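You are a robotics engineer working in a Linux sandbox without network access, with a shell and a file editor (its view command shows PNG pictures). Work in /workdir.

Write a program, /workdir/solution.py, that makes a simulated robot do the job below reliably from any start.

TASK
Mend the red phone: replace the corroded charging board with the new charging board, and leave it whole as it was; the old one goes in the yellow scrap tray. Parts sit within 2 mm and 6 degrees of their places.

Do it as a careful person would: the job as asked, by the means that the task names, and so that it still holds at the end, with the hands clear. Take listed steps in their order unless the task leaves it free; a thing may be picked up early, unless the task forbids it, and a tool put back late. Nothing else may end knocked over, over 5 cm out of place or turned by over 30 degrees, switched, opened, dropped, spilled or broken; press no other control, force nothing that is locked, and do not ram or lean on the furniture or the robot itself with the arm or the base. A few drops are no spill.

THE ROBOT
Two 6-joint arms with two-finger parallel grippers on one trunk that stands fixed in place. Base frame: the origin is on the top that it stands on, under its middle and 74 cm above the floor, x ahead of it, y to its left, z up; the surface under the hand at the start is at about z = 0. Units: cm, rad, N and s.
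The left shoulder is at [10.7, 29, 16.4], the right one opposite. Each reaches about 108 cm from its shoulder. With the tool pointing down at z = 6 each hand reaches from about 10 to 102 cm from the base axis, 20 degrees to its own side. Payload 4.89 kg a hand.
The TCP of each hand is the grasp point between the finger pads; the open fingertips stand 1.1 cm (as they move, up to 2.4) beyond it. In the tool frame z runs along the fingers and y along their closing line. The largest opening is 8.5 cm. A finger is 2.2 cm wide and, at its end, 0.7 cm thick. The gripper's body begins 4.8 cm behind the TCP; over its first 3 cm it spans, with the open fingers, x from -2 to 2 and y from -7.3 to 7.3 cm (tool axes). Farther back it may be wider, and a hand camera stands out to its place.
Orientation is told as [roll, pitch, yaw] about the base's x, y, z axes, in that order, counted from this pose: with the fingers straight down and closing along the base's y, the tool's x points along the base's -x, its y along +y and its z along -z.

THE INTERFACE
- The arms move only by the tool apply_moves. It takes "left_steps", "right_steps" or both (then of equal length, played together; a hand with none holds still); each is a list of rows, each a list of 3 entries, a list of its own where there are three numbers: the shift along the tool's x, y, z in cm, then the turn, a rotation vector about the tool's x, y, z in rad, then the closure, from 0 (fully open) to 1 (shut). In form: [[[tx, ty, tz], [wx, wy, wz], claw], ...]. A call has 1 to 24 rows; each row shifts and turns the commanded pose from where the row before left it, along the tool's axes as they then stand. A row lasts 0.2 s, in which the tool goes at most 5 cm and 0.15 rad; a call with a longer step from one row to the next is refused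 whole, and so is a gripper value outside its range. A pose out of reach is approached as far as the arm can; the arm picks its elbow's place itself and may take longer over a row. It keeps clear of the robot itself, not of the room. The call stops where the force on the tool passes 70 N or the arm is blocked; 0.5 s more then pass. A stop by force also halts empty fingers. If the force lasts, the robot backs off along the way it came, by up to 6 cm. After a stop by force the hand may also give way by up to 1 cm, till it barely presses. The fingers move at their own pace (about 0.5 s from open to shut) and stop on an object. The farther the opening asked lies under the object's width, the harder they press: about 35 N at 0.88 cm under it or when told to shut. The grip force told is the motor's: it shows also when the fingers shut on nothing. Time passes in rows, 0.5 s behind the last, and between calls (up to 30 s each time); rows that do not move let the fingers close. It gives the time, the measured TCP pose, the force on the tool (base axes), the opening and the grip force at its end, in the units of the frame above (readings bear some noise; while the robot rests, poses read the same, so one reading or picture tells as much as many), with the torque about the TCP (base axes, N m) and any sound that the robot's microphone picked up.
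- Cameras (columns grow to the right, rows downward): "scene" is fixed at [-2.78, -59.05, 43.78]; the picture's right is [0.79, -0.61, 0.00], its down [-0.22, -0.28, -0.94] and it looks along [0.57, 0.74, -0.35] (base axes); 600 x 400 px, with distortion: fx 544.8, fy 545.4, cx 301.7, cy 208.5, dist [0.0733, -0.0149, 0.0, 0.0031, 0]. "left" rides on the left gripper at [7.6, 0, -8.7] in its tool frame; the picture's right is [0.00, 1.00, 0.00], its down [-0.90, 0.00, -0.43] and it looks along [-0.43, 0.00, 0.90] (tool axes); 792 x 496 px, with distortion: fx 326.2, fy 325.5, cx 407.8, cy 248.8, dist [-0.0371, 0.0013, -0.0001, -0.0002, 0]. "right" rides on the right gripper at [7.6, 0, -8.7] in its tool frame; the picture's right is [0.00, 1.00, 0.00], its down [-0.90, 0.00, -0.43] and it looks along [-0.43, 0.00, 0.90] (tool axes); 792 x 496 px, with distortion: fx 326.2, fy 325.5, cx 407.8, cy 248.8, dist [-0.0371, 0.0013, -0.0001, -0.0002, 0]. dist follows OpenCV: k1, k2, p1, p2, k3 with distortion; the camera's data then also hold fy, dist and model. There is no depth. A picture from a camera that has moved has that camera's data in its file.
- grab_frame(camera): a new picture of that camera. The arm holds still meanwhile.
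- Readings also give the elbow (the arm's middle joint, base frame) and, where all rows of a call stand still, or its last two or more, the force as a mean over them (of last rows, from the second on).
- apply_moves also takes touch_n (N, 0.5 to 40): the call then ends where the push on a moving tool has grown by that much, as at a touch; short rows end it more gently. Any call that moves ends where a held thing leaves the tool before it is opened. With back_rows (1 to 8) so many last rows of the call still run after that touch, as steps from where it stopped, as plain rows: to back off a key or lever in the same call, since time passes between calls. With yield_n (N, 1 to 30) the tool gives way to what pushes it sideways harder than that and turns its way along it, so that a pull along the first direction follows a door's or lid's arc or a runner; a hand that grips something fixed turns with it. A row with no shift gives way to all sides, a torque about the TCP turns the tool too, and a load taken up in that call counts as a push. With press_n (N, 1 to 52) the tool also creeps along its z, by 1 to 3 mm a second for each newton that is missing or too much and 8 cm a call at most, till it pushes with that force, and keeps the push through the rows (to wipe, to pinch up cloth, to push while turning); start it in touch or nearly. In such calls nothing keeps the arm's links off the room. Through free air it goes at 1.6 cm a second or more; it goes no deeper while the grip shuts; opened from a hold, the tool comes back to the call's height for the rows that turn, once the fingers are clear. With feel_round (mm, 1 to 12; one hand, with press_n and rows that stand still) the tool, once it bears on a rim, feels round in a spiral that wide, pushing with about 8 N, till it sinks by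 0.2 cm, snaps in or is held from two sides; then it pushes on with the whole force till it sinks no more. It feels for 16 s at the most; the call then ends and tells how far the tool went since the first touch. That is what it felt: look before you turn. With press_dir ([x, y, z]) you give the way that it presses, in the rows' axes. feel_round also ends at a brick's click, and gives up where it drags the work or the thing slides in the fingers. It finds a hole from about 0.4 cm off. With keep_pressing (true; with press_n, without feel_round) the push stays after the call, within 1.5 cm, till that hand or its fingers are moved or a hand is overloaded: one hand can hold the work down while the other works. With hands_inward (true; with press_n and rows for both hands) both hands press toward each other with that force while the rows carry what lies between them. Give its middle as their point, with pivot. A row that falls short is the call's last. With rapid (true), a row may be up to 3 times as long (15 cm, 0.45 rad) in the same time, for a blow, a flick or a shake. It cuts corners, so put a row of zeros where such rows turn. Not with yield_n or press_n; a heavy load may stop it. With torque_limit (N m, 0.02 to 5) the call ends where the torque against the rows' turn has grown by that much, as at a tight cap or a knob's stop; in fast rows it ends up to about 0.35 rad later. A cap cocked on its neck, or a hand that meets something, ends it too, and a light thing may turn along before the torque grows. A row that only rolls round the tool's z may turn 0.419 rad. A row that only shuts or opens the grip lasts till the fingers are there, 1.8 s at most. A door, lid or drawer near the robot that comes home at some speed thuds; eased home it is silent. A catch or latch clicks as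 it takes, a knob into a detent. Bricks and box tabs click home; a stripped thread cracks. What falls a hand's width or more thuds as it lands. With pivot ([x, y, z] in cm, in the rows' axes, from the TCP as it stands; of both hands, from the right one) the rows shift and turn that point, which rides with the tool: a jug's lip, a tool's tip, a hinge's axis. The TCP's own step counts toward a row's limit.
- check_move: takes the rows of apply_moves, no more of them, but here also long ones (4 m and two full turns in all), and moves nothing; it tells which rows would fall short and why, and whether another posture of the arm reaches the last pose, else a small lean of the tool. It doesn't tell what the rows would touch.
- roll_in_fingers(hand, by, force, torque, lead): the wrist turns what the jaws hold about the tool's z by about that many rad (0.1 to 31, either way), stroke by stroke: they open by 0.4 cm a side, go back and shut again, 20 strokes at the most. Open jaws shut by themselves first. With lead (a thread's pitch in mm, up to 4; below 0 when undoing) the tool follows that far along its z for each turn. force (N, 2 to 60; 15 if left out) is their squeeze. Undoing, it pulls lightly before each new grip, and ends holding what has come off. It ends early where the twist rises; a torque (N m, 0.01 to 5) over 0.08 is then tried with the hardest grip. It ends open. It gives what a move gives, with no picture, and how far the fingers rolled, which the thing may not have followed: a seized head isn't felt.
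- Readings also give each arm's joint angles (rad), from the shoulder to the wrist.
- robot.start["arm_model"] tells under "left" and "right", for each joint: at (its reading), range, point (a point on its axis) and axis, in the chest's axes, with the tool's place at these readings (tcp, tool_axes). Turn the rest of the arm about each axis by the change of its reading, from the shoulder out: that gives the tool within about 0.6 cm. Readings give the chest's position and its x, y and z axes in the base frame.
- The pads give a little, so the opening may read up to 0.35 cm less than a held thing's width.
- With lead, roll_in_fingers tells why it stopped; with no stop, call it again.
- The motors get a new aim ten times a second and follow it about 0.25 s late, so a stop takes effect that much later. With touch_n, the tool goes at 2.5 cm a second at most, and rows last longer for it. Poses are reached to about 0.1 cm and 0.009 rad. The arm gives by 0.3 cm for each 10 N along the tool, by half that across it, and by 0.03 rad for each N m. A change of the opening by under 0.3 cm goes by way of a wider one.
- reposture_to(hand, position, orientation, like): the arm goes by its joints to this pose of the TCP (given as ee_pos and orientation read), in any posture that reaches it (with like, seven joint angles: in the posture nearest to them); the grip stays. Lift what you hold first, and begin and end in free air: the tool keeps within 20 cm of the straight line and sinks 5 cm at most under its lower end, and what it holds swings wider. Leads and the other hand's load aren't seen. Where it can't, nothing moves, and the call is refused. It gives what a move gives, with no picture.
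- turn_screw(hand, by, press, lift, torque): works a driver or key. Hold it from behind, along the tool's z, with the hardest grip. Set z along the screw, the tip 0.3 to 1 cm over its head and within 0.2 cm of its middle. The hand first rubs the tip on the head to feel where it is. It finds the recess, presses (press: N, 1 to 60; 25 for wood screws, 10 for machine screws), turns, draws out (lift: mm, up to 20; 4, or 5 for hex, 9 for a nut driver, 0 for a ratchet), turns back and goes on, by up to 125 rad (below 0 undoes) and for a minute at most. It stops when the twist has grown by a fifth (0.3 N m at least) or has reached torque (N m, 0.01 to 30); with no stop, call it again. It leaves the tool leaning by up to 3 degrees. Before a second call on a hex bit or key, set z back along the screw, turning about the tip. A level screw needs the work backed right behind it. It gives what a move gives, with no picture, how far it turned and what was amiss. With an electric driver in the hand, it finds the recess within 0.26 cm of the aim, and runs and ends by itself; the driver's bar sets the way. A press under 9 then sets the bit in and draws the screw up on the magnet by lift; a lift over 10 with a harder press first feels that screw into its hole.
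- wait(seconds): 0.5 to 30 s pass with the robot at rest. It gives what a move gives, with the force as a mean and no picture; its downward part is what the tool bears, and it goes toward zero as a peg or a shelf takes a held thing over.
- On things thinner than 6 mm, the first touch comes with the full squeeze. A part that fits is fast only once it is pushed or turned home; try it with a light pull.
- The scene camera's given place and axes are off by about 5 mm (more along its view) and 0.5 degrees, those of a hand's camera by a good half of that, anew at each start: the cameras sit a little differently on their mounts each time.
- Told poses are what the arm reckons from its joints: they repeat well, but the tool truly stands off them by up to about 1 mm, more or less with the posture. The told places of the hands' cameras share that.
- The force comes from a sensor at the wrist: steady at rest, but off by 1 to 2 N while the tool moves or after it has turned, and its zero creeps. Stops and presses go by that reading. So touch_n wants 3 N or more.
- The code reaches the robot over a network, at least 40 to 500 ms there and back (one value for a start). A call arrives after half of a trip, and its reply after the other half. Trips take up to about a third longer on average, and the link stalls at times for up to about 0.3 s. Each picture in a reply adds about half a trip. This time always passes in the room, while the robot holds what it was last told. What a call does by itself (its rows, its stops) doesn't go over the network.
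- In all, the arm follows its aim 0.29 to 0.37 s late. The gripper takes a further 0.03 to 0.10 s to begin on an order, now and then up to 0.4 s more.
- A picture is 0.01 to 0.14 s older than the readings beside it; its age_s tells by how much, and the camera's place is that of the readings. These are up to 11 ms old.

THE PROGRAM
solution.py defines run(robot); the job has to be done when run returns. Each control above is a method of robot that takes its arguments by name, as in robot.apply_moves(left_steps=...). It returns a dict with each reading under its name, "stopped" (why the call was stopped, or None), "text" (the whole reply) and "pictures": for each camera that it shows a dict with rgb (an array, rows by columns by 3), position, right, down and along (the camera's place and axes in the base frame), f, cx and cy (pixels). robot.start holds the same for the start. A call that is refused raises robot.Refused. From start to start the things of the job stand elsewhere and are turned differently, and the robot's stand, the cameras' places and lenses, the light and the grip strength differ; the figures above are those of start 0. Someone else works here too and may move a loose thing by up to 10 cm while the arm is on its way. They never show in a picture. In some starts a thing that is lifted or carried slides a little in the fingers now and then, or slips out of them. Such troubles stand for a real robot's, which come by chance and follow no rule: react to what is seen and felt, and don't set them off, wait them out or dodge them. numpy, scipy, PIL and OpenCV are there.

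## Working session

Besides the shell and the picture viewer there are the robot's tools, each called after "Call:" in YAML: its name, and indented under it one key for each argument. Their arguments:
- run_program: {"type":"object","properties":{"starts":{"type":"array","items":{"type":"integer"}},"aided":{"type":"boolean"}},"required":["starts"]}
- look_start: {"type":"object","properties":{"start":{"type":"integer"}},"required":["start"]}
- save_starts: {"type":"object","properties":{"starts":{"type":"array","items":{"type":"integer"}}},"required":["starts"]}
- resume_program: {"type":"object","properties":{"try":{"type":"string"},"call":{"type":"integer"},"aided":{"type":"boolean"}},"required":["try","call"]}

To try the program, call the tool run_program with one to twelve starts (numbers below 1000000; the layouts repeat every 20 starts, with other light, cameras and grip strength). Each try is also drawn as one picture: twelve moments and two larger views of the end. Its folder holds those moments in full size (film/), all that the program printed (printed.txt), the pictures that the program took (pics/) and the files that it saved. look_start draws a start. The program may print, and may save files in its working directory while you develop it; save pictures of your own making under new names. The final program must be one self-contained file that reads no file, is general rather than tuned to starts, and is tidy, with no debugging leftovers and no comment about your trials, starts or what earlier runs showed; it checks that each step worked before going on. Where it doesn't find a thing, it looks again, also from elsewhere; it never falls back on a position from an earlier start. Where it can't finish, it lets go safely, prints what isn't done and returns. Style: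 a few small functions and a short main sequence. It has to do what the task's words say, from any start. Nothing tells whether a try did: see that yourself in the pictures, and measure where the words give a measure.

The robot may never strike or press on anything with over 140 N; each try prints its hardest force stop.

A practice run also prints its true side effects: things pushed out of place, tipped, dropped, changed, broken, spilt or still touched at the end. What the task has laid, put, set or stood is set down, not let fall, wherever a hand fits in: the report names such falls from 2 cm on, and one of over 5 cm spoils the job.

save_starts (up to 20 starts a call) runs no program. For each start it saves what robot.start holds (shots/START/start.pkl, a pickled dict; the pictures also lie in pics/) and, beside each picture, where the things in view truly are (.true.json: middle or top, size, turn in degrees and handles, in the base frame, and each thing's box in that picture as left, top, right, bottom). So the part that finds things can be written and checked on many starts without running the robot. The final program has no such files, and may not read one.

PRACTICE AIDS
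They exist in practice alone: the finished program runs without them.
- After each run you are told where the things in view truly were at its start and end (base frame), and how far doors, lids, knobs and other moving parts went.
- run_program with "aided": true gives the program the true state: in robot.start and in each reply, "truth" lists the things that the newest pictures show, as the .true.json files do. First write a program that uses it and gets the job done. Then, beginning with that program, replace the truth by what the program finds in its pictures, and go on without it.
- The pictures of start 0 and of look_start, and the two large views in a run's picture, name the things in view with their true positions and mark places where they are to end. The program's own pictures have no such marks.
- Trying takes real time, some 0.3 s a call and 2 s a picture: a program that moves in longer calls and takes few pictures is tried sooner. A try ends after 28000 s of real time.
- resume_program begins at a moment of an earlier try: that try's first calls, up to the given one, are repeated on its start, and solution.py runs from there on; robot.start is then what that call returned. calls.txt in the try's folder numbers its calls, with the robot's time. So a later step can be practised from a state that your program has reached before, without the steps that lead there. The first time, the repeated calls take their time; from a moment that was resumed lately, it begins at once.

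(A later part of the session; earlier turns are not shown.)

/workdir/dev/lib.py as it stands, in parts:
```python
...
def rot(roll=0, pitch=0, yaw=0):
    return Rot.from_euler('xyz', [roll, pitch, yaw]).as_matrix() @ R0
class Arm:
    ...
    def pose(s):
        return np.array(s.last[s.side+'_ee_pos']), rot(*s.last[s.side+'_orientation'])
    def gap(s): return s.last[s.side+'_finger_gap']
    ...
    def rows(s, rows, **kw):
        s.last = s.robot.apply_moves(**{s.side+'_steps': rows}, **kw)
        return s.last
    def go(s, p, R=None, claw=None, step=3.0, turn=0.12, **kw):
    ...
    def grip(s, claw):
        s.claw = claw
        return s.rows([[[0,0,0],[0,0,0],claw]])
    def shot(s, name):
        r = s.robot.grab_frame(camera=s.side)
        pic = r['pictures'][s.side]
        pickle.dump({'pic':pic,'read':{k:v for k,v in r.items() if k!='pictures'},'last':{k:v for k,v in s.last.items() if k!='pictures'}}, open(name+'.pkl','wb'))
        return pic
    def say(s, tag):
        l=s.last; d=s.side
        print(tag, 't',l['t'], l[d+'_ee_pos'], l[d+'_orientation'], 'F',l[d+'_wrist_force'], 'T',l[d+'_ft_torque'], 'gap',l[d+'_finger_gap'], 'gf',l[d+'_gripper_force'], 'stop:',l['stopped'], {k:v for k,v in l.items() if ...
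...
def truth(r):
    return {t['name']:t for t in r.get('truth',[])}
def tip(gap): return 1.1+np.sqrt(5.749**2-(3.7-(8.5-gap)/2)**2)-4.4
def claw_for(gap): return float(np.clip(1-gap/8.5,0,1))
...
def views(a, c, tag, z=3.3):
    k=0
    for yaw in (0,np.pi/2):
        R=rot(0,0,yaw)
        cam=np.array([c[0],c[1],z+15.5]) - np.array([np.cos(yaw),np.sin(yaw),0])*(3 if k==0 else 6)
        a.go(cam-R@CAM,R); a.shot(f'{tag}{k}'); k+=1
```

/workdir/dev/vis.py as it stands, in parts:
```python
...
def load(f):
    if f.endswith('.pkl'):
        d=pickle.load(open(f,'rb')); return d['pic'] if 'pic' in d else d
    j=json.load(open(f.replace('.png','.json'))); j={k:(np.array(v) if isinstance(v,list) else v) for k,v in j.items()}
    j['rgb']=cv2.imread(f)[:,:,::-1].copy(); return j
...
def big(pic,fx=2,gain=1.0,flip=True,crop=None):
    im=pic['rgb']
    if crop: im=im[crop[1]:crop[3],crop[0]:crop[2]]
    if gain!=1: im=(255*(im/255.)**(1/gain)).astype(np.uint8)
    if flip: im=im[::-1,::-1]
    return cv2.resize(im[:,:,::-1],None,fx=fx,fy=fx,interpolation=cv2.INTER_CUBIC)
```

```bash
cd /workdir; grep -vE '^\[' runs/007_start0/printed.txt | sed 's/stopped in row.*got/TOUCH/' | cut -c1-220; ls runs/007_start0
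```

```text
pre t 158.4 [38.78, 13.84, 6.1] [0.002, 0.0, 1.567] F [-0.3, 0.4, -0.1] T [-0.06, -0.04, 0.02] gap 1.91 gf 0.1 stop: None {}
battery t 160.9 [38.79, 13.84, 5.62] [0.002, 0.0, 1.567] F [-0.3, 0.2, 0.7] T [-0.06, -0.04, 0.01] gap 1.91 gf 0.1 stop: TOUCH {}
pressed t 161.9 [38.79, 13.84, 5.62] [0.002, 0.0, 1.567] F [-0.3, -0.3, 2.7] T [-0.03, 0.0, 0.01] gap 1.91 gf 0.1 stop: None {}
grip t 163.4 [38.81, 13.87, 5.74] [0.002, 0.0, 1.567] F [-0.3, -0.2, 4.7] T [-0.03, -0.02, 0.0] gap 0.75 gf 0.1 stop: None {}
lift t 164.7 [38.82, 13.88, 5.76] [0.002, 0.0, 1.567] F [-0.1, 0.0, 3.3] T [-0.05, -0.02, 0.0] gap 0.75 gf 0.2 stop: None {}
lift t 165.7 [38.82, 13.84, 5.84] [0.002, 0.0, 1.567] F [0.0, 0.3, -0.2] T [-0.05, 0.0, -0.01] gap 0.81 gf 0.1 stop: None {}
lift t 166.7 [38.81, 13.87, 5.96] [0.002, 0.0, 1.567] F [-0.8, -0.1, -0.8] T [0.01, -0.12, -0.02] gap 0.81 gf 0.0 stop: None {}
lift t 167.7 [38.84, 13.87, 6.15] [0.002, 0.0, 1.567] F [-0.2, 0.0, -0.8] T [0.0, -0.03, -0.02] gap 0.81 gf 0.1 stop: None {}
lift t 168.7 [38.81, 13.86, 6.25] [0.002, 0.0, 1.567] F [-0.2, -0.3, -0.5] T [0.04, -0.04, -0.01] gap 0.81 gf 0.1 stop: None {}
lift t 169.6 [38.82, 13.86, 6.45] [0.002, 0.0, 1.567] F [-0.5, 0.1, -1.0] T [0.0, -0.08, -0.01] gap 0.81 gf 0.0 stop: None {}
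pre t 172.1 [38.81, 18.59, 6.21] [-0.003, -0.007, 1.567] F [0.5, -0.3, 0.3] T [0.05, 0.06, -0.01] gap 2.09 gf 0.1 stop: None {}
board t 175.0 [38.86, 18.58, 5.63] [0.002, 0.0, 1.567] F [0.6, 0.8, 0.2] T [-0.14, 0.1, 0.01] gap 2.09 gf 0.1 stop: TOUCH {}
backed t 176.0 [38.87, 18.57, 5.73] [0.002, 0.0, 1.567] F [-0.2, 0.7, -0.4] T [-0.1, -0.03, 0.0] gap 2.09 gf 0.1 stop: None {}
grip t 177.2 [38.82, 18.57, 5.74] [-0.003, 0.006, 1.569] F [-2.4, 0.2, 0.3] T [-0.02, 0.07, 0.01] gap 1.28 gf 21.3 stop: None {}
lift t 178.4 [38.83, 18.57, 5.74] [-0.002, 0.006, 1.569] F [-2.9, -2.5, -1.7] T [0.07, -0.03, 0.02] gap 1.28 gf 21.5 stop: None {}
lift t 179.4 [38.83, 18.57, 5.76] [-0.002, 0.005, 1.567] F [-2.3, -1.4, -3.6] T [-0.02, 0.02, 0.03] gap 1.28 gf 21.8 stop: None {}
lift t 180.4 [38.91, 18.65, 6.15] [-0.005, 0.006, 1.567] F [-0.9, 0.0, -0.4] T [-0.02, -0.13, 0.01] gap 1.28 gf 21.4 stop: None {'heard': 'pop'}
lift t 181.4 [38.91, 18.63, 6.32] [-0.005, 0.006, 1.567] F [-0.6, 0.2, -0.6] T [-0.03, -0.08, -0.01] gap 1.28 gf 21.8 stop: None {}
lift t 182.3 [38.89, 18.65, 6.45] [-0.005, 0.006, 1.567] F [-0.5, 0.9, -0.5] T [-0.13, -0.06, -0.01] gap 1.28 gf 21.5 stop: None {}
lift t 183.3 [38.87, 18.65, 6.62] [-0.005, 0.006, 1.567] F [-0.3, -0.1, -1.5] T [0.01, -0.04, 0.0] gap 1.28 gf 22.1 stop: None {}
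lift t 184.3 [38.89, 18.65, 6.74] [-0.005, 0.006, 1.567] F [-0.8, 0.1, -1.1] T [-0.02, -0.12, -0.01] gap 1.28 gf 21.5 stop: None {}
lift t 185.3 [38.88, 18.64, 6.93] [-0.005, 0.006, 1.567] F [-0.1, 0.9, -0.8] T [-0.11, -0.01, 0.0] gap 1.28 gf 22.0 stop: None {}
calls.txt
f_grip.pkl
f_up.pkl
film
film.png
p_grip.pkl
p_up.pkl
p_up2.pkl
pics
printed.txt
solution.py
```

```bash
cd /workdir; cat > dev/e6.py <<'EOF'
def run(robot):
    P=np.array([38.8,13.5])
    a = Arm(robot,'right'); a.claw=claw_for(0.7)
    R=rot(0,0,np.pi/2)
    a.go([25.3,18.7,9],R); a.go([25.3,18.7,4.5],R); a.say('low')
    a.go([25.3,18.7,3],R,step=0.1,touch_n=3); a.say('touch'); a.shot('fset')
    a.grip(claw_for(2.2)); a.shot('fopen'); a.go([25.3,18.7,9],R); a.shot('fleft'); print(a.last.get('truth'))
    for g in (8.5,7,6.2,5.6,4.4):
        a.go([27,8,5.5] if 0 else [31,8,5],R,claw=claw_for(g)) if 0 else None
    a.go([46,24,9],R) if 0 else None
    a.go([38.8,19.6,8],R,claw=claw_for(5.9)); a.shot('oabove')
    a.go([38.8,19.6,5.3],R,step=1); a.say('pre')
    a.go([38.8,19.6,4.0],R,step=0.08,touch_n=3); a.say('body'); print('tip',a.pose()[0][2]-tip(a.gap())); a.shot('o_pre')
    a.rows([[[0,0,-0.15],[0,0,0],a.claw]]); a.say('backed')
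    for g in (5.5,5.1,4.7):
        a.grip(claw_for(g)); a.say('grip %.1f'%g)
    a.shot('o_grip')
    for i in range(6):
        a.rows([[[0,0,-0.15],[0,0,0],a.claw]]); a.say('lift')
    a.go([38.8,19.6,9],R); a.shot('o_up');  print(a.last['truth'])
EOF
cat dev/lib.py dev/e6.py > solution.py; tail -1 runs/007_start0/calls.txt
```

```text
157 186.7 s grab_frame
```

Call:
resume_program:
  try: "runs/007_start0"
  call: 157
  aided: true

```text
start 0: the program ran to its end; ended at 214 s after 26 calls; force stops 0; side effects: fix old is still touched; picture: runs/008_start0/film.png
truly, at the start (base frame, cm): new charging board middle [27.8, -9.5, 1.7], turned -90.0 degrees; red back shell middle [38.8, 13.5, 3.9], turned -90.0 degrees; fix scrap top [42.2, -5.8, 1.2], turned 80.0 degrees; phone repair leaflet middle [64.2, 11.9, 13.3], turned -90.0 degrees; yellow scrap tray middle [42.2, -5.8, 1.9], turned 80.0 degrees; clamped phone middle [38.8, 13.5, 2.3], turned -90.0 degrees
truly, at the end (base frame, cm): new charging board middle [27.8, -9.5, 1.7], turned -90.0 degrees; brown flex strip middle [25.3, 13.9, 1.5], turned -90.0 degrees; black speaker module middle [27.8, 21.0, 1.1], turned -90.0 degrees; silver connector cover middle [27.8, 0.0, 1.8], turned -90.0 degrees; grey charging coil middle [27.7, 28.2, 1.7], turned -90.0 degrees; red back shell middle [40.7, 35.1, 2.3], turned -90.0 degrees; corroded charging board middle [38.7, 19.6, 7.2], turned -90.0 degrees; fix scrap top [42.2, -5.8, 1.2], turned 80.0 degrees; clamped phone middle [38.8, 13.5, 2.3], turned -90.0 degrees; green repair board middle [36.8, 13.5, 0.8], turned -90.0 degrees; phone repair leaflet middle [64.2, 11.9, 13.3], turned -90.0 degrees; yellow scrap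 tray middle [42.2, -5.8, 1.9], turned 80.0 degrees
ne {}
grip 4.7 t 206.5 [38.81, 19.61, 4.84] [0.002, 0.002, 1.574] F [0.6, -0.5, -1.1] T [0.07, 0.07, 0.0] gap 5.19 gf 16.7 stop: None {}
lift t 207.7 [38.79, 19.6, 5.02] [0.002, 0.002, 1.574] F [0.2, -0.7, -0.7] T [0.09, 0.0, 0.0] gap 5.19 gf 17.1 stop: None {}
lift t 208.7 [38.79, 19.61, 5.1] [0.002, 0.002, 1.574] F [0.5, -0.3, -1.3] T [0.04, 0.07, -0.01] gap 5.19 gf 16.9 stop: None {}
lift t 209.7 [38.82, 19.61, 5.31] [0.002, 0.002, 1.574] F [0.5, -0.1, -1.3] T [0.0, 0.08, 0.0] gap 5.19 gf 16.9 stop: None {}
lift t 210.7 [38.79, 19.61, 5.4] [0.002, 0.002, 1.574] F [1.1, -1.0, -1.2] T [0.15, 0.15, -0.01] gap 5.19 gf 17.0 stop: None {}
lift t 211.7 [38.8, 19.6, 5.62] [0.002, 0.002, 1.574] F [0.3, -0.4, -1.1] T [0.04, 0.04, -0.03] gap 5.19 gf 17.0 stop: None {}
lift t 212.6 [38.8, 19.63, 5.68] [0.002, 0.002, 1.574] F [0.4, -0.7, -1.2] T [0.1, 0.06, -0.01] gap 5.19 gf 16.4 stop: None {}
[{'name': 'new charging board', 'centre': [27.8, -9.5, 1.7], 'size': [2.8, 5.2, 0.4], 'yaw': -90.0, 'tilt': 0, 'foot_top_z': [1.5, 1.9]}, {'name': 'brown flex strip', 'centre': [25.3, 13.9, 1.5], 'size': [11.0, 1.3, 0.7], 'yaw': -90.0, 'tilt': 0, 'foot_top_z': [1.1, 1.9]}, {'name': 'black speaker module', 'centre': [27.8, 21.0, 1.1], 'size': [3.1, 5.6, 0.7], 'yaw': -90.0, 'tilt': 0, 'foot_top_z': [0.8, 1.5]}, {'name': 'silver connector cover', 'centre': [27.8, 0.0, 1.8], 'size': [1.8, 4.4, 0.7], 'yaw': -90.0, 'tilt': 0, 'foot_top_z': [1.5, 2.2]}, {'name': 'grey charging coil', 'centre': [27.7, 28.2, 1.7], 'size': [7.0, 5.7, 1.0], 'yaw': -90.0, 'tilt': 8, 'foot_top_z': [0.8, 2.6]}, {'name': 'red back shell', 'centre': [40.7, 35.1, 2.3], 'size': [16.2, 7.8, 2.9], 'yaw': -90.0, 'tilt': 0, 'foot_top_z': [0.8, 3.7]}, {'name': 'corroded charging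 board', 'centre': [38.7, 19.6, 7.2], 'size': [2.8, 5.2, 0.4], 'yaw': -90.0, 'tilt': 0, 'foot_top_z': [7.0, 7.4]}, {'name': 'fix scrap', 'top': [42.2, -5.8, 1.2], 'size': [11.4, 8.4], 'yaw': 80.0}, {'name': 'clamped phone', 'centre': [38.8, 13.5, 2.3], 'size': [22.0, 11.6, 3.0], 'yaw': -90.0, 'tilt': 0, 'foot_top_z': [0.8, 3.8]}, {'name': 'green repair board', 'centre': [36.8, 13.5, 0.8], 'size': [80.0, 32.0, 1.5], 'yaw': -90.0, 'tilt': 0, 'foot_top_z': [0.0, 1.5]}, {'name': 'phone repair leaflet', 'centre': [64.2, 11.9, 13.3], 'size': [42.0, 19.3, 26.5], 'yaw': -90.0, 'tilt': 0, 'foot_top_z': [0.0, 26.5]}, {'name': 'yellow scrap tray', 'centre': [42.2, -5.8, 1.9], 'size': [12.0, 9.0, 2.2], 'yaw': 80.0, 'tilt': 0, 'foot_top_z': [0.8, 3.0]}]
```

```bash
cd /workdir; grep -vE '^\[' runs/008_start0/printed.txt | sed 's/stopped in row.*got/TOUCH/' | cut -c1-220; python3 -c "
import sys; sys.path.insert(0,'dev')
from vis import *
r='runs/008_start0/'
cv2.imwrite('dev/o2.png',np.vstack([np.hstack([big(load(r+f'{k}.pkl'),1,1.4,crop=(180,0,640,496)) for k in n]) for n in (('fset','fopen','fleft','oabove'),('o_pre','o_grip','o_up','../007_start0/p_grip'))]))
"; tail -1 runs/008_start0/calls.txt
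```

```text
low t 189.8 [25.31, 18.71, 4.55] [0.0, 0.002, 1.569] F [-0.2, 0.2, 0.5] T [-0.11, -0.16, 0.07] gap 1.28 gf 21.5 stop: None {}
touch t 192.1 [25.32, 18.71, 4.0] [0.0, 0.0, 1.567] F [-0.7, -0.1, 1.0] T [0.02, -0.1, 0.01] gap 1.28 gf 21.2 stop: TOUCH {}
pre t 198.7 [38.78, 19.58, 5.33] [-0.003, -0.005, 1.574] F [-0.1, 0.1, 0.8] T [-0.03, -0.01, 0.02] gap 5.92 gf 0.0 stop: None {}
body t 201.4 [38.78, 19.61, 4.7] [-0.003, -0.005, 1.574] F [0.4, -0.5, 0.4] T [0.08, 0.05, -0.01] gap 5.92 gf 0.1 stop: TOUCH {}
tip 2.7805267507151656
backed t 202.7 [38.79, 19.6, 4.8] [-0.003, -0.005, 1.574] F [0.9, 0.3, -0.4] T [-0.05, 0.12, 0.0] gap 5.92 gf 0.1 stop: None {}
grip 5.5 t 204.3 [38.79, 19.61, 4.8] [0.002, 0.002, 1.574] F [0.6, -0.6, -0.5] T [0.07, 0.07, -0.02] gap 5.51 gf 0.0 stop: None {}
grip 5.1 t 205.3 [38.81, 19.61, 4.84] [0.002, 0.002, 1.574] F [0.5, 0.1, -0.8] T [-0.02, 0.06, 0.0] gap 5.19 gf 2.8 stop: None {}
grip 4.7 t 206.5 [38.81, 19.61, 4.84] [0.002, 0.002, 1.574] F [0.6, -0.5, -1.1] T [0.07, 0.07, 0.0] gap 5.19 gf 16.7 stop: None {}
lift t 207.7 [38.79, 19.6, 5.02] [0.002, 0.002, 1.574] F [0.2, -0.7, -0.7] T [0.09, 0.0, 0.0] gap 5.19 gf 17.1 stop: None {}
lift t 208.7 [38.79, 19.61, 5.1] [0.002, 0.002, 1.574] F [0.5, -0.3, -1.3] T [0.04, 0.07, -0.01] gap 5.19 gf 16.9 stop: None {}
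lift t 209.7 [38.82, 19.61, 5.31] [0.002, 0.002, 1.574] F [0.5, -0.1, -1.3] T [0.0, 0.08, 0.0] gap 5.19 gf 16.9 stop: None {}
lift t 210.7 [38.79, 19.61, 5.4] [0.002, 0.002, 1.574] F [1.1, -1.0, -1.2] T [0.15, 0.15, -0.01] gap 5.19 gf 17.0 stop: None {}
lift t 211.7 [38.8, 19.6, 5.62] [0.002, 0.002, 1.574] F [0.3, -0.4, -1.1] T [0.04, 0.04, -0.03] gap 5.19 gf 17.0 stop: None {}
lift t 212.6 [38.8, 19.63, 5.68] [0.002, 0.002, 1.574] F [0.4, -0.7, -1.2] T [0.1, 0.06, -0.01] gap 5.19 gf 16.4 stop: None {}
183 214.0 s grab_frame
```

View /workdir/dev/o2.png

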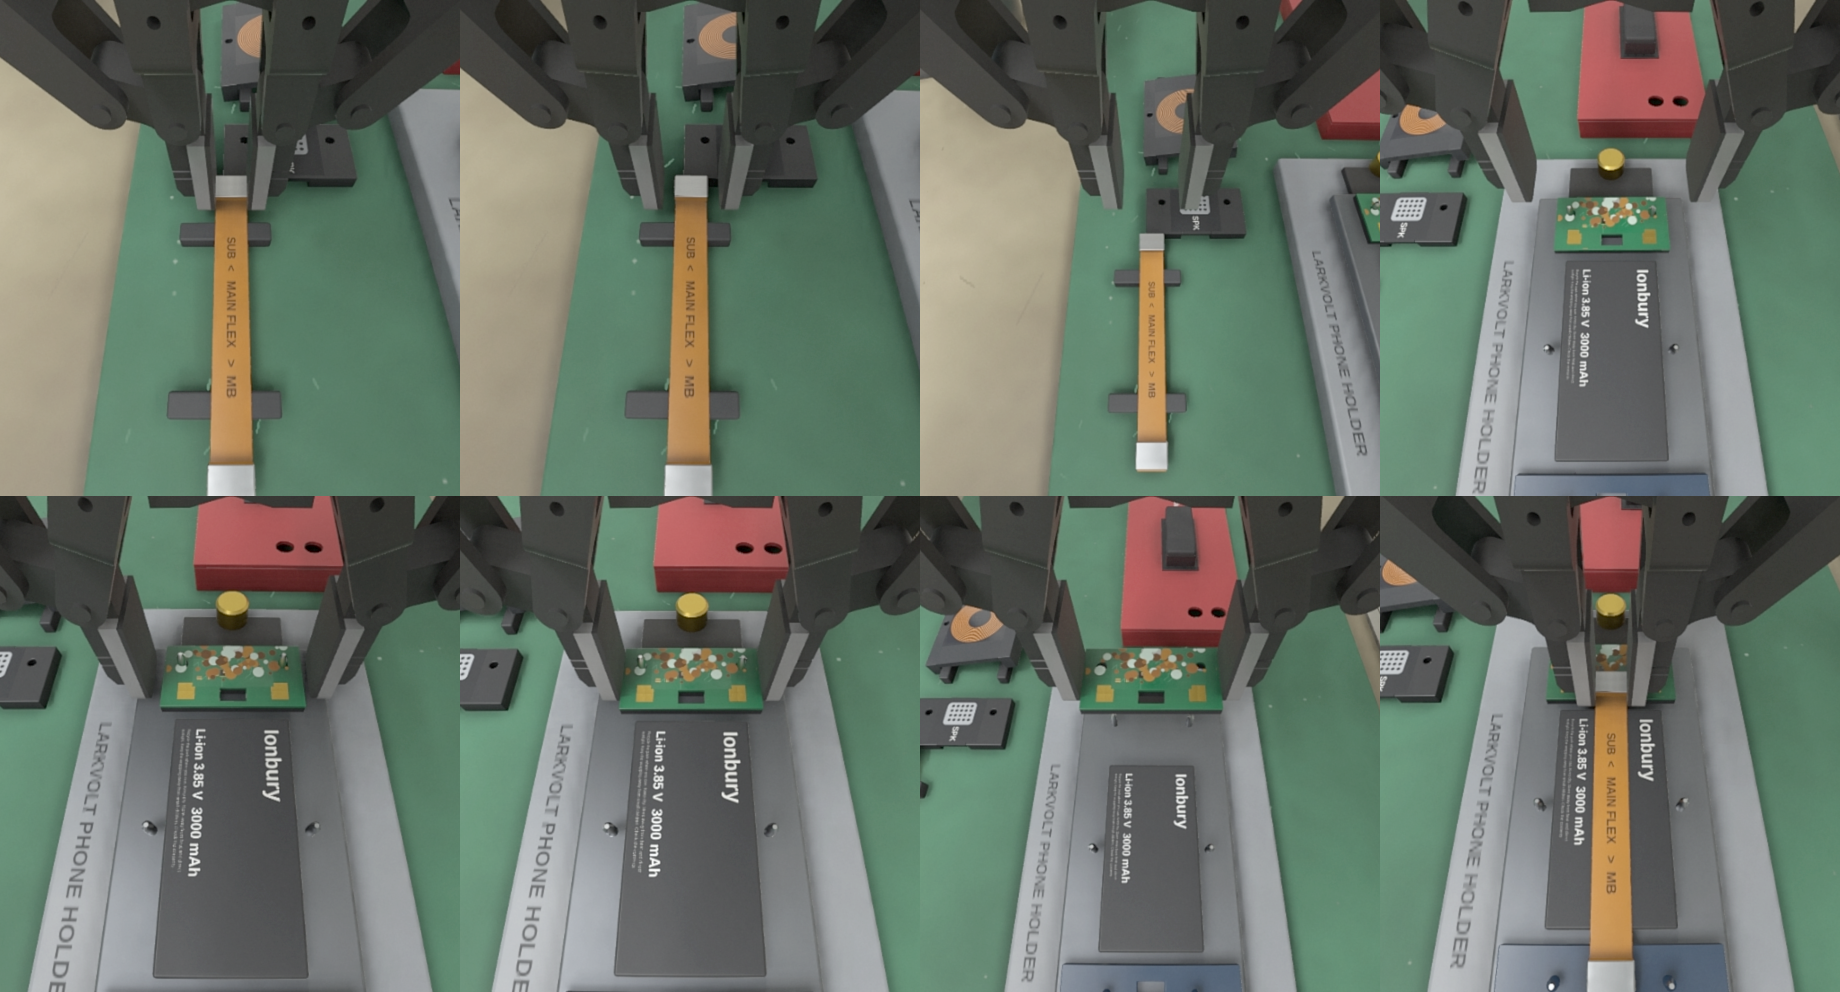

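```bash
cd /workdir; cat > dev/e7.py <<'EOF'
def show(a,*names):
    T=truth(a.robot.grab_frame(camera='right'))
    for n,t in T.items():
        if any(k in n for k in names): print('   TRUE',n,t.get('centre'),t['yaw'],t.get('tilt'),t.get('foot_top_z'))
def run(robot):
    a = Arm(robot,'right'); a.claw=claw_for(4.7)
    R=rot(0,0,np.pi/2)
    for dx,dy in ((0,0),(0.1,0),(0,0.1),(0,-0.17),(-0.17,0)):
        a.go([38.81+dx,19.61+dy,6.1],R,step=1); a.say(f'above {dx} {dy}')
        a.go([38.81+dx,19.61+dy,4.3],R,step=0.12,touch_n=5); a.say('touch')
        a.go([*a.pose()[0][:2],6.1],R,step=0.5)
    a.go([38.8,19.6,9],R); show(a,'corr')
    a.go([42.2,-5.8,9],R); a.go([42.2,-5.8,4],R); a.go([42.2,-5.8,2.5],R,step=0.12,touch_n=3); a.say('tray')
    a.grip(claw_for(5.8)); a.go([42.2,-5.8,9],R); views(a,[38.8,13.5],'e')
    a.go([27.8,-9.5,8],R,claw=claw_for(8.0)); a.shot('n_above');
    a.go([27.8,-9.5,5],R,claw=claw_for(6.2)); a.go([27.8,-9.5,3.55],R,step=0.5); a.say('new'); a.shot('n_pre')
    for g in (5.5,5.1,4.6):
        a.grip(claw_for(g)); a.say('grip %.1f'%g)
    a.shot('n_grip'); a.go([27.8,-9.5,8],R); a.go([38.81,19.61,8],R); a.go([38.81,19.61,6.1],R,step=1); a.shot('n_over'); show(a,'board')
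    a.go([38.81,19.61,4.3],R,step=0.12,touch_n=5); a.say('touch')
    a.rows([[[0,0,0],[0,0,0],a.claw]]*4,press_n=12); a.say('press'); print(a.last['text'].split('\n')[-1]); show(a,'new')
    a.grip(claw_for(5.8)); a.say('open'); a.go([38.8,19.6,9],R); show(a,'new')
    a.go([25.32,18.71,8],R,claw=claw_for(2.2)); a.go([25.32,18.71,4.0],R,step=0.7); a.say('flex'); a.grip(claw_for(0.6)); a.say('grip'); a.shot('f_grip')
    a.go([25.32,18.71,8],R); a.go([38.83,18.57,8],R); a.go([38.83,18.57,6.4],R,step=0.7); a.say('over'); a.shot('f_over'); show(a,'flex')
    a.go([38.83,18.57,5.2],R,step=0.12,touch_n=5); a.say('touch')
    a.rows([[[0,0,0],[0,0,0],a.claw]]*4,press_n=12); a.say('press'); print(a.last['text'].split('\n')[-1]); show(a,'flex')
    a.grip(claw_for(2.1)); a.say('open'); a.go([38.8,18.6,9],R); show(a,'flex')
    a.go([27.81,21.02,8],R,claw=claw_for(6.3)); a.go([27.81,21.02,2.88],R,step=0.7); a.say('spk'); a.grip(claw_for(5.0)); a.say('grip'); a.shot('s_grip')
    a.go([27.81,21.02,8],R); a.go([38.81,19.51,8],R); a.go([38.81,19.51,6.3],R,step=0.7); a.say('over'); a.shot('s_over'); show(a,'speak')
    a.go([38.81,19.51,4.8],R,step=0.12,touch_n=5); a.say('touch')
    a.rows([[[0,0,0],[0,0,0],a.claw]]*4,press_n=12); a.say('press'); print(a.last['text'].split('\n')[-1]); show(a,'speak')
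    a.grip(claw_for(6.3)); a.say('open'); a.go([38.8,19.5,9],R); show(a,'speak')
    a.go([27.84,0,8],R,claw=claw_for(5.2)); a.go([27.84,0,3.87],R,step=0.7); a.say('cover'); a.grip(claw_for(3.8)); a.say('grip'); a.shot('c_grip')
    a.go([27.84,0,8],R); a.go([38.8,8.81,8],R); a.go([38.8,8.81,6.5],R,step=0.7); a.say('over'); a.shot('c_over'); show(a,'cover')
    a.go([38.8,8.81,5.0],R,step=0.12,touch_n=5); a.say('touch')
    a.rows([[[0,0,0],[0,0,0],a.claw]]*4,press_n=12); a.say('press'); print(a.last['text'].split('\n')[-1]); show(a,'cover')
    a.grip(claw_for(5.2)); a.say('open'); a.go([38.8,8.8,9],R); show(a,'cover')
    a.go([40.8,35.53,10],R,claw=claw_for(4)); a.go([40.8,35.53,5.13],R,step=0.7); a.say('shell'); a.grip(claw_for(1.2)); a.say('grip'); a.shot('h_grip')
    a.go([40.8,35.53,10],R); a.go([38.83,13.87,10],R); a.go([38.83,13.87,8.6],R,step=0.7); a.say('over'); a.shot('h_over'); show(a,'shell')
    a.go([38.83,13.87,6.2],R,step=0.12,touch_n=5); a.say('touch')
    a.rows([[[0,0,0],[0,0,0],a.claw]]*4,press_n=15); a.say('press'); print(a.last['text'].split('\n')[-1]); show(a,'shell')
    a.grip(claw_for(4)); a.say('open'); a.go([38.8,13.8,12],R); show(a,'shell')
EOF
cat dev/lib.py dev/e7.py > solution.py
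```

```text
(no output)
```

Call:
resume_program:
  try: "runs/008_start0"
  call: 183
  aided: true

```text
start 0: the program ran to its end; ended at 364 s after 107 calls; force stops 1, the hardest at 70 N; side effects: none; picture: runs/009_start0/film.png
truly, at the start (base frame, cm): new charging board middle [27.8, -9.5, 1.7], turned -90.0 degrees; red back shell middle [38.8, 13.5, 3.9], turned -90.0 degrees; fix scrap top [42.2, -5.8, 1.2], turned 80.0 degrees; phone repair leaflet middle [64.2, 11.9, 13.3], turned -90.0 degrees; yellow scrap tray middle [42.2, -5.8, 1.9], turned 80.0 degrees; clamped phone middle [38.8, 13.5, 2.3], turned -90.0 degrees
truly, at the end (base frame, cm): brown flex strip middle [38.8, 13.8, 3.5], turned -90.0 degrees; black speaker module middle [38.8, 19.5, 3.6], turned -90.0 degrees; silver connector cover middle [38.9, 9.0, 4.0], turned -90.0 degrees; grey charging coil middle [27.7, 28.2, 1.7], turned -90.0 degrees; red back shell middle [41.7, 35.1, 2.3], turned -90.0 degrees; corroded charging board middle [40.1, 7.2, 3.9], turned -90.0 degrees; fix scrap top [27.2, -9.4, 2.3], turned 75.0 degrees; clamped phone middle [38.8, 13.5, 2.3], turned -90.0 degrees; green repair board middle [36.8, 13.5, 0.8], turned -90.0 degrees; phone repair leaflet middle [64.2, 11.9, 13.3], turned -90.0 degrees; yellow scrap tray middle [27.2, -9.4, 3.0], turned 75.0 degrees
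2.4] T [0.07, 0.07, -0.02] gap 5.6 gf 19.2 stop: None {}
stops so far: 1, the hardest at 70 N
   TRUE black speaker module [38.8, 19.5, 3.6] -90.0 0 [3.2, 3.9]
open t 317.0 [38.81, 19.5, 5.34] [0.005, 0.0, 1.569] F [-0.5, -0.4, 0.8] T [0.07, -0.06, 0.0] gap 6.35 gf 0.0 stop: None {}
   TRUE black speaker module [38.8, 19.5, 3.6] -90.0 0 [3.2, 3.9]
cover t 322.8 [27.83, -0.01, 3.86] [0.005, -0.001, 1.576] F [-0.5, -0.3, 0.9] T [0.03, -0.06, 0.0] gap 5.25 gf 0.1 stop: None {}
grip t 324.0 [27.83, -0.02, 3.85] [0.005, 0.0, 1.576] F [-0.4, -0.1, 1.3] T [0.02, -0.04, -0.01] gap 4.41 gf 20.7 stop: None {}
over t 328.6 [38.8, 8.85, 6.55] [0.009, 0.002, 1.569] F [-0.3, -0.4, 1.0] T [0.06, -0.04, 0.0] gap 4.41 gf 20.6 stop: None {}
   TRUE silver connector cover [38.8, 8.8, 4.5] -91.0 0 [4.2, 4.9]
touch t 331.1 [38.82, 8.87, 6.21] [0.007, 0.0, 1.569] F [-0.3, 0.5, -0.3] T [-0.03, -0.03, 0.0] gap 4.41 gf 20.7 stop: stopped in row 6 (right hand): the force on the tool changed by as much as was asked; the commanded pose now lies on the row's line, as far along as the tool got {}
press t 332.7 [38.82, 8.95, 6.02] [0.002, -0.002, 1.569] F [-0.8, 0.9, 9.9] T [-0.06, 0.0, -0.02] gap 4.41 gf 20.9 stop: None {}
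stops so far: 1, the hardest at 70 N
   TRUE silver connector cover [38.8, 8.9, 4.1] -90.0 6 [3.6, 4.5]
open t 334.6 [38.84, 8.96, 6.03] [0.0, -0.002, 1.569] F [-0.2, -0.2, 0.2] T [0.04, -0.02, -0.01] gap 5.25 gf 0.0 stop: None {}
   TRUE silver connector cover [38.8, 9.0, 4.0] -90.0 10 [3.5, 4.5]
shell t 340.9 [40.86, 35.58, 5.26] [-0.005, -0.003, 1.566] F [-0.1, 0.2, -0.7] T [0.0, -0.01, 0.01] gap 4.03 gf 0.1 stop: None {}
grip t 342.1 [40.86, 35.57, 5.24] [-0.004, -0.003, 1.567] F [-0.9, -0.8, 1.3] T [0.13, 0.05, 0.08] gap 2.0 gf 25.9 stop: None {}
over t 352.5 [38.86, 14.01, 8.62] [0.002, -0.001, 1.574] F [1.0, 0.2, -0.9] T [-0.02, 0.15, 0.0] gap 1.16 gf 0.0 stop: None {}
   TRUE red back shell [41.7, 35.1, 2.3] -90.0 0 [0.8, 3.7]
touch t 358.1 [38.8, 13.81, 6.1] [0.002, -0.001, 1.574] F [-0.1, -1.0, 0.4] T [0.14, 0.0, 0.0] gap 1.16 gf 0.1 stop: None {}
press t 359.6 [38.88, 13.88, 5.7] [-0.002, 0.002, 1.564] F [-3.7, -1.8, 14.7] T [-0.15, -0.18, -0.05] gap 1.28 gf 2.9 stop: None {}
stops so far: 1, the hardest at 70 N
   TRUE red back shell [41.7, 35.1, 2.3] -90.0 0 [0.8, 3.7]
open t 361.9 [38.89, 13.86, 5.86] [-0.003, 0.002, 1.564] F [0.0, -0.6, 3.8] T [0.08, -0.01, 0.01] gap 3.97 gf 0.1 stop: None {}
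   TRUE red back shell [41.7, 35.1, 2.3] -90.0 0 [0.8, 3.7]
```

```bash
cd /workdir; grep -vE '^\[' runs/009_start0/printed.txt | sed 's/stopped in row.*got/TOUCH/' | cut -c1-260
```

```text
above 0 0 t 216.3 [38.88, 19.61, 6.13] [-0.002, -0.004, 1.565] F [0.2, -0.2, -0.6] T [0.03, 0.02, -0.01] gap 5.19 gf 16.4 stop: None {}
touch t 220.0 [38.87, 19.64, 4.95] [0.0, 0.002, 1.575] F [-0.2, -0.2, 0.1] T [0.03, 0.0, 0.0] gap 5.19 gf 16.6 stop: TOUCH {}
above 0.1 0 t 222.4 [38.94, 19.6, 6.13] [0.0, 0.0, 1.574] F [-0.2, 0.5, -0.9] T [-0.05, -0.02, -0.02] gap 5.19 gf 16.4 stop: None {}
touch t 225.9 [38.89, 19.61, 4.94] [0.0, 0.0, 1.574] F [-0.9, 0.2, 1.6] T [-0.03, -0.15, 0.02] gap 5.19 gf 17.2 stop: TOUCH {}
above 0 0.1 t 228.3 [38.84, 19.74, 6.1] [0.0, 0.0, 1.574] F [0.0, -0.8, 0.6] T [0.12, 0.0, 0.01] gap 5.19 gf 16.6 stop: None {}
touch t 231.8 [38.86, 19.69, 4.92] [-0.002, 0.0, 1.574] F [-0.2, 0.0, 0.6] T [0.01, -0.04, 0.0] gap 5.19 gf 17.0 stop: TOUCH {}
above 0 -0.17 t 234.1 [38.8, 19.47, 6.15] [0.007, -0.005, 1.574] F [0.4, 0.5, -0.3] T [-0.06, 0.08, -0.01] gap 5.19 gf 16.6 stop: None {}
touch t 235.8 [38.81, 19.48, 5.9] [0.0, 0.001, 1.574] F [-0.4, -0.4, 1.0] T [0.04, -0.07, 0.0] gap 5.19 gf 16.7 stop: TOUCH {}
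above -0.17 0 t 237.8 [38.65, 19.6, 6.07] [0.0, 0.002, 1.566] F [-0.7, -0.8, 0.7] T [0.1, -0.1, 0.0] gap 5.19 gf 16.0 stop: None {}
touch t 239.7 [38.64, 19.58, 5.88] [0.0, 0.002, 1.566] F [-0.1, 0.2, 0.5] T [-0.04, -0.01, -0.01] gap 5.19 gf 16.2 stop: TOUCH {}
   TRUE corroded charging board [38.7, 19.5, 7.1] -90.0 1 [6.9, 7.4]
tray t 248.1 [42.17, -5.75, 3.3] [-0.001, 0.0, 1.569] F [0.1, -0.1, 0.6] T [0.04, 0.02, -0.01] gap 4.67 gf 0.1 stop: TOUCH {}
new t 264.5 [27.9, -9.49, 4.15] [0.0, -0.003, 1.569] F [2.8, -1.8, 20.0] T [-0.01, 0.39, 0.07] gap 6.76 gf 8.0 stop: None {}
grip 5.5 t 265.6 [27.86, -9.52, 4.32] [0.017, 0.0, 1.571] F [-0.2, -0.1, 5.5] T [0.04, 0.06, 0.0] gap 5.68 gf 0.1 stop: stopped in row 1 (right hand): the force on the tool passed its limit at 70 N (the readings are from after the stop); the commanded pose is 
grip 5.1 t 266.8 [27.79, -9.51, 4.33] [0.012, 0.0, 1.571] F [-1.1, -0.4, 6.5] T [0.08, 0.06, -0.02] gap 5.16 gf 0.0 stop: None {}
grip 4.6 t 268.0 [27.8, -9.51, 4.42] [0.014, 0.0, 1.571] F [0.8, -1.0, 7.4] T [-0.01, 0.27, -0.01] gap 4.55 gf 0.3 stop: None {}
   TRUE new charging board [27.8, -9.6, 1.7] -90.0 0 [1.5, 1.9]
   TRUE corroded charging board [40.1, 7.4, 3.9] -90.0 4 [3.6, 4.2]
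   TRUE green repair board [36.8, 13.5, 0.8] -90.0 0 [0.0, 1.5]
touch t 277.8 [38.8, 19.59, 4.93] [0.003, 0.002, 1.571] F [-0.5, -0.5, 1.0] T [0.03, -0.02, 0.01] gap 4.52 gf 0.0 stop: TOUCH {}
press t 279.4 [38.85, 19.59, 4.9] [0.003, 0.0, 1.571] F [-1.8, -3.1, 10.8] T [-0.06, 0.11, -0.01] gap 4.61 gf 2.5 stop: None {}
stops so far: 1, the hardest at 70 N
   TRUE new charging board [27.8, -9.6, 1.7] -90.0 0 [1.5, 1.9]
open t 281.2 [38.84, 19.59, 4.92] [0.003, 0.002, 1.571] F [0.2, -0.7, -0.2] T [0.08, 0.03, 0.01] gap 5.83 gf 0.1 stop: None {}
   TRUE new charging board [27.8, -9.6, 1.7] -90.0 0 [1.5, 1.9]
flex t 286.5 [25.3, 18.69, 3.98] [0.002, -0.002, 1.571] F [0.2, -0.3, 0.5] T [0.01, 0.03, 0.02] gap 2.23 gf 0.1 stop: None {}
grip t 287.6 [25.31, 18.69, 3.98] [0.0, -0.002, 1.571] F [-0.5, 0.0, 0.5] T [-0.01, -0.05, 0.01] gap 1.28 gf 19.4 stop: None {}
over t 292.2 [38.81, 18.59, 6.51] [0.003, 0.002, 1.571] F [-0.7, -0.6, 1.0] T [-0.08, -0.06, 0.0] gap 1.28 gf 20.0 stop: None {}
   TRUE brown flex strip [38.8, 13.8, 4.1] -90.0 2 [3.6, 4.7]
touch t 295.6 [38.78, 18.55, 5.65] [-0.002, -0.004, 1.571] F [0.4, -1.2, 0.7] T [0.15, 0.05, 0.01] gap 1.28 gf 20.5 stop: TOUCH {}
press t 297.2 [38.8, 18.57, 5.63] [-0.002, -0.002, 1.569] F [-1.8, -3.1, 11.5] T [-0.06, 0.09, -0.03] gap 1.28 gf 19.9 stop: None {}
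stops so far: 1, the hardest at 70 N
   TRUE brown flex strip [38.8, 13.8, 3.7] -90.0 7 [2.7, 4.7]
open t 299.1 [38.79, 18.57, 5.63] [-0.002, -0.004, 1.571] F [0.7, -0.6, -0.5] T [0.08, 0.08, 0.0] gap 2.12 gf 0.1 stop: None {}
   TRUE brown flex strip [38.8, 13.7, 3.9] -90.0 8 [2.7, 5.0]
spk t 304.5 [27.82, 21.02, 2.89] [0.003, 0.005, 1.569] F [-0.3, -1.5, -0.9] T [0.23, -0.06, 0.02] gap 6.32 gf 0.0 stop: None {}
grip t 305.7 [27.82, 21.03, 2.91] [0.003, 0.004, 1.569] F [0.8, -1.6, -0.6] T [0.26, 0.08, 0.0] gap 5.6 gf 18.7 stop: None {}
over t 310.1 [38.8, 19.56, 6.32] [-0.002, -0.005, 1.569] F [0.6, -1.2, -0.8] T [0.17, 0.08, 0.03] gap 5.6 gf 18.9 stop: None {}
   TRUE black speaker module [38.8, 19.6, 4.5] -90.0 1 [4.2, 4.9]
touch t 313.5 [38.81, 19.51, 5.35] [0.003, 0.002, 1.569] F [-0.2, -0.2, 1.2] T [0.04, -0.07, 0.01] gap 5.6 gf 19.2 stop: TOUCH {'heard': 'snap'}
press t 315.1 [38.81, 19.51, 5.34] [0.005, 0.0, 1.569] F [-1.8, -4.0, 12.4] T [0.07, 0.07, -0.02] gap 5.6 gf 19.2 stop: None {}
stops so far: 1, the hardest at 70 N
   TRUE black speaker module [38.8, 19.5, 3.6] -90.0 0 [3.2, 3.9]
open t 317.0 [38.81, 19.5, 5.34] [0.005, 0.0, 1.569] F [-0.5, -0.4, 0.8] T [0.07, -0.06, 0.0] gap 6.35 gf 0.0 stop: None {}
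   TRUE black speaker module [38.8, 19.5, 3.6] -90.0 0 [3.2, 3.9]
cover t 322.8 [27.83, -0.01, 3.86] [0.005, -0.001, 1.576] F [-0.5, -0.3, 0.9] T [0.03, -0.06, 0.0] gap 5.25 gf 0.1 stop: None {}
grip t 324.0 [27.83, -0.02, 3.85] [0.005, 0.0, 1.576] F [-0.4, -0.1, 1.3] T [0.02, -0.04, -0.01] gap 4.41 gf 20.7 stop: None {}
over t 328.6 [38.8, 8.85, 6.55] [0.009, 0.002, 1.569] F [-0.3, -0.4, 1.0] T [0.06, -0.04, 0.0] gap 4.41 gf 20.6 stop: None {}
   TRUE silver connector cover [38.8, 8.8, 4.5] -91.0 0 [4.2, 4.9]
touch t 331.1 [38.82, 8.87, 6.21] [0.007, 0.0, 1.569] F [-0.3, 0.5, -0.3] T [-0.03, -0.03, 0.0] gap 4.41 gf 20.7 stop: TOUCH {}
press t 332.7 [38.82, 8.95, 6.02] [0.002, -0.002, 1.569] F [-0.8, 0.9, 9.9] T [-0.06, 0.0, -0.02] gap 4.41 gf 20.9 stop: None {}
stops so far: 1, the hardest at 70 N
   TRUE silver connector cover [38.8, 8.9, 4.1] -90.0 6 [3.6, 4.5]
open t 334.6 [38.84, 8.96, 6.03] [0.0, -0.002, 1.569] F [-0.2, -0.2, 0.2] T [0.04, -0.02, -0.01] gap 5.25 gf 0.0 stop: None {}
   TRUE silver connector cover [38.8, 9.0, 4.0] -90.0 10 [3.5, 4.5]
shell t 340.9 [40.86, 35.58, 5.26] [-0.005, -0.003, 1.566] F [-0.1, 0.2, -0.7] T [0.0, -0.01, 0.01] gap 4.03 gf 0.1 stop: None {}
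grip t 342.1 [40.86, 35.57, 5.24] [-0.004, -0.003, 1.567] F [-0.9, -0.8, 1.3] T [0.13, 0.05, 0.08] gap 2.0 gf 25.9 stop: None {}
over t 352.5 [38.86, 14.01, 8.62] [0.002, -0.001, 1.574] F [1.0, 0.2, -0.9] T [-0.02, 0.15, 0.0] gap 1.16 gf 0.0 stop: None {}
   TRUE red back shell [41.7, 35.1, 2.3] -90.0 0 [0.8, 3.7]
touch t 358.1 [38.8, 13.81, 6.1] [0.002, -0.001, 1.574] F [-0.1, -1.0, 0.4] T [0.14, 0.0, 0.0] gap 1.16 gf 0.1 stop: None {}
press t 359.6 [38.88, 13.88, 5.7] [-0.002, 0.002, 1.564] F [-3.7, -1.8, 14.7] T [-0.15, -0.18, -0.05] gap 1.28 gf 2.9 stop: None {}
stops so far: 1, the hardest at 70 N
   TRUE red back shell [41.7, 35.1, 2.3] -90.0 0 [0.8, 3.7]
open t 361.9 [38.89, 13.86, 5.86] [-0.003, 0.002, 1.564] F [0.0, -0.6, 3.8] T [0.08, -0.01, 0.01] gap 3.97 gf 0.1 stop: None {}
   TRUE red back shell [41.7, 35.1, 2.3] -90.0 0 [0.8, 3.7]
```

```bash
cd /workdir; ls runs/009_start0 runs/009_start0/film; sed -n '184,225p' runs/009_start0/calls.txt | tr '\n' ';';  python3 -c "
import sys; sys.path.insert(0,'dev')
from vis import *
r='runs/009_start0/'
cv2.imwrite('dev/o2.png',np.vstack([np.hstack([big(load(r+f'{k}.pkl'),0.8,1.4) for k in n]) for n in (('e0','e1','n_above'),('n_pre','h_grip','h_over'),('f_over','s_over','c_over'))]))
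"
```

```text
runs/009_start0:
c_grip.pkl
c_over.pkl
calls.txt
e0.pkl
e1.pkl
f_grip.pkl
f_over.pkl
film
film.png
h_grip.pkl
h_over.pkl
n_above.pkl
n_grip.pkl
n_over.pkl
n_pre.pkl
pics
printed.txt
s_grip.pkl
s_over.pkl
solution.py

runs/009_start0/film:
00_187s.png
01_197s.png
02_207s.png
03_232s.png
04_245s.png
05_258s.png
06_272s.png
07_288s.png
08_304s.png
09_339s.png
10_358s.png
11_364s.png
184 216.3 s apply_moves;185 220.0 s apply_moves;186 221.4 s apply_moves;187 222.4 s apply_moves;188 225.9 s apply_moves;189 227.3 s apply_moves;190 228.3 s apply_moves;191 231.8 s apply_moves;192 233.1 s apply_moves;193 234.1 s apply_moves;194 235.8 s apply_moves;195 236.8 s apply_moves;196 237.8 s apply_moves;197 239.7 s apply_moves;198 240.7 s apply_moves;199 241.7 s apply_moves;200 241.8 s grab_frame;201 244.5 s apply_moves;202 245.7 s apply_moves;203 248.1 s apply_moves;204 249.2 s apply_moves;205 250.4 s apply_moves;206 254.0 s apply_moves;207 254.2 s grab_frame;208 257.9 s apply_moves;209 258.0 s grab_frame;210 260.9 s apply_moves;211 261.1 s grab_frame;212 262.9 s apply_moves;213 264.5 s apply_moves;214 264.7 s grab_frame;215 265.6 s apply_moves;216 266.8 s apply_moves;217 268.0 s apply_moves;218 268.2 s grab_frame;219 269.5 s apply_moves;220 272.4 s apply_moves;221 273.6 s apply_moves;222 273.8 s grab_frame;223 274.1 s grab_frame;224 277.8 s apply_moves;225 279.4 s apply_moves;
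```

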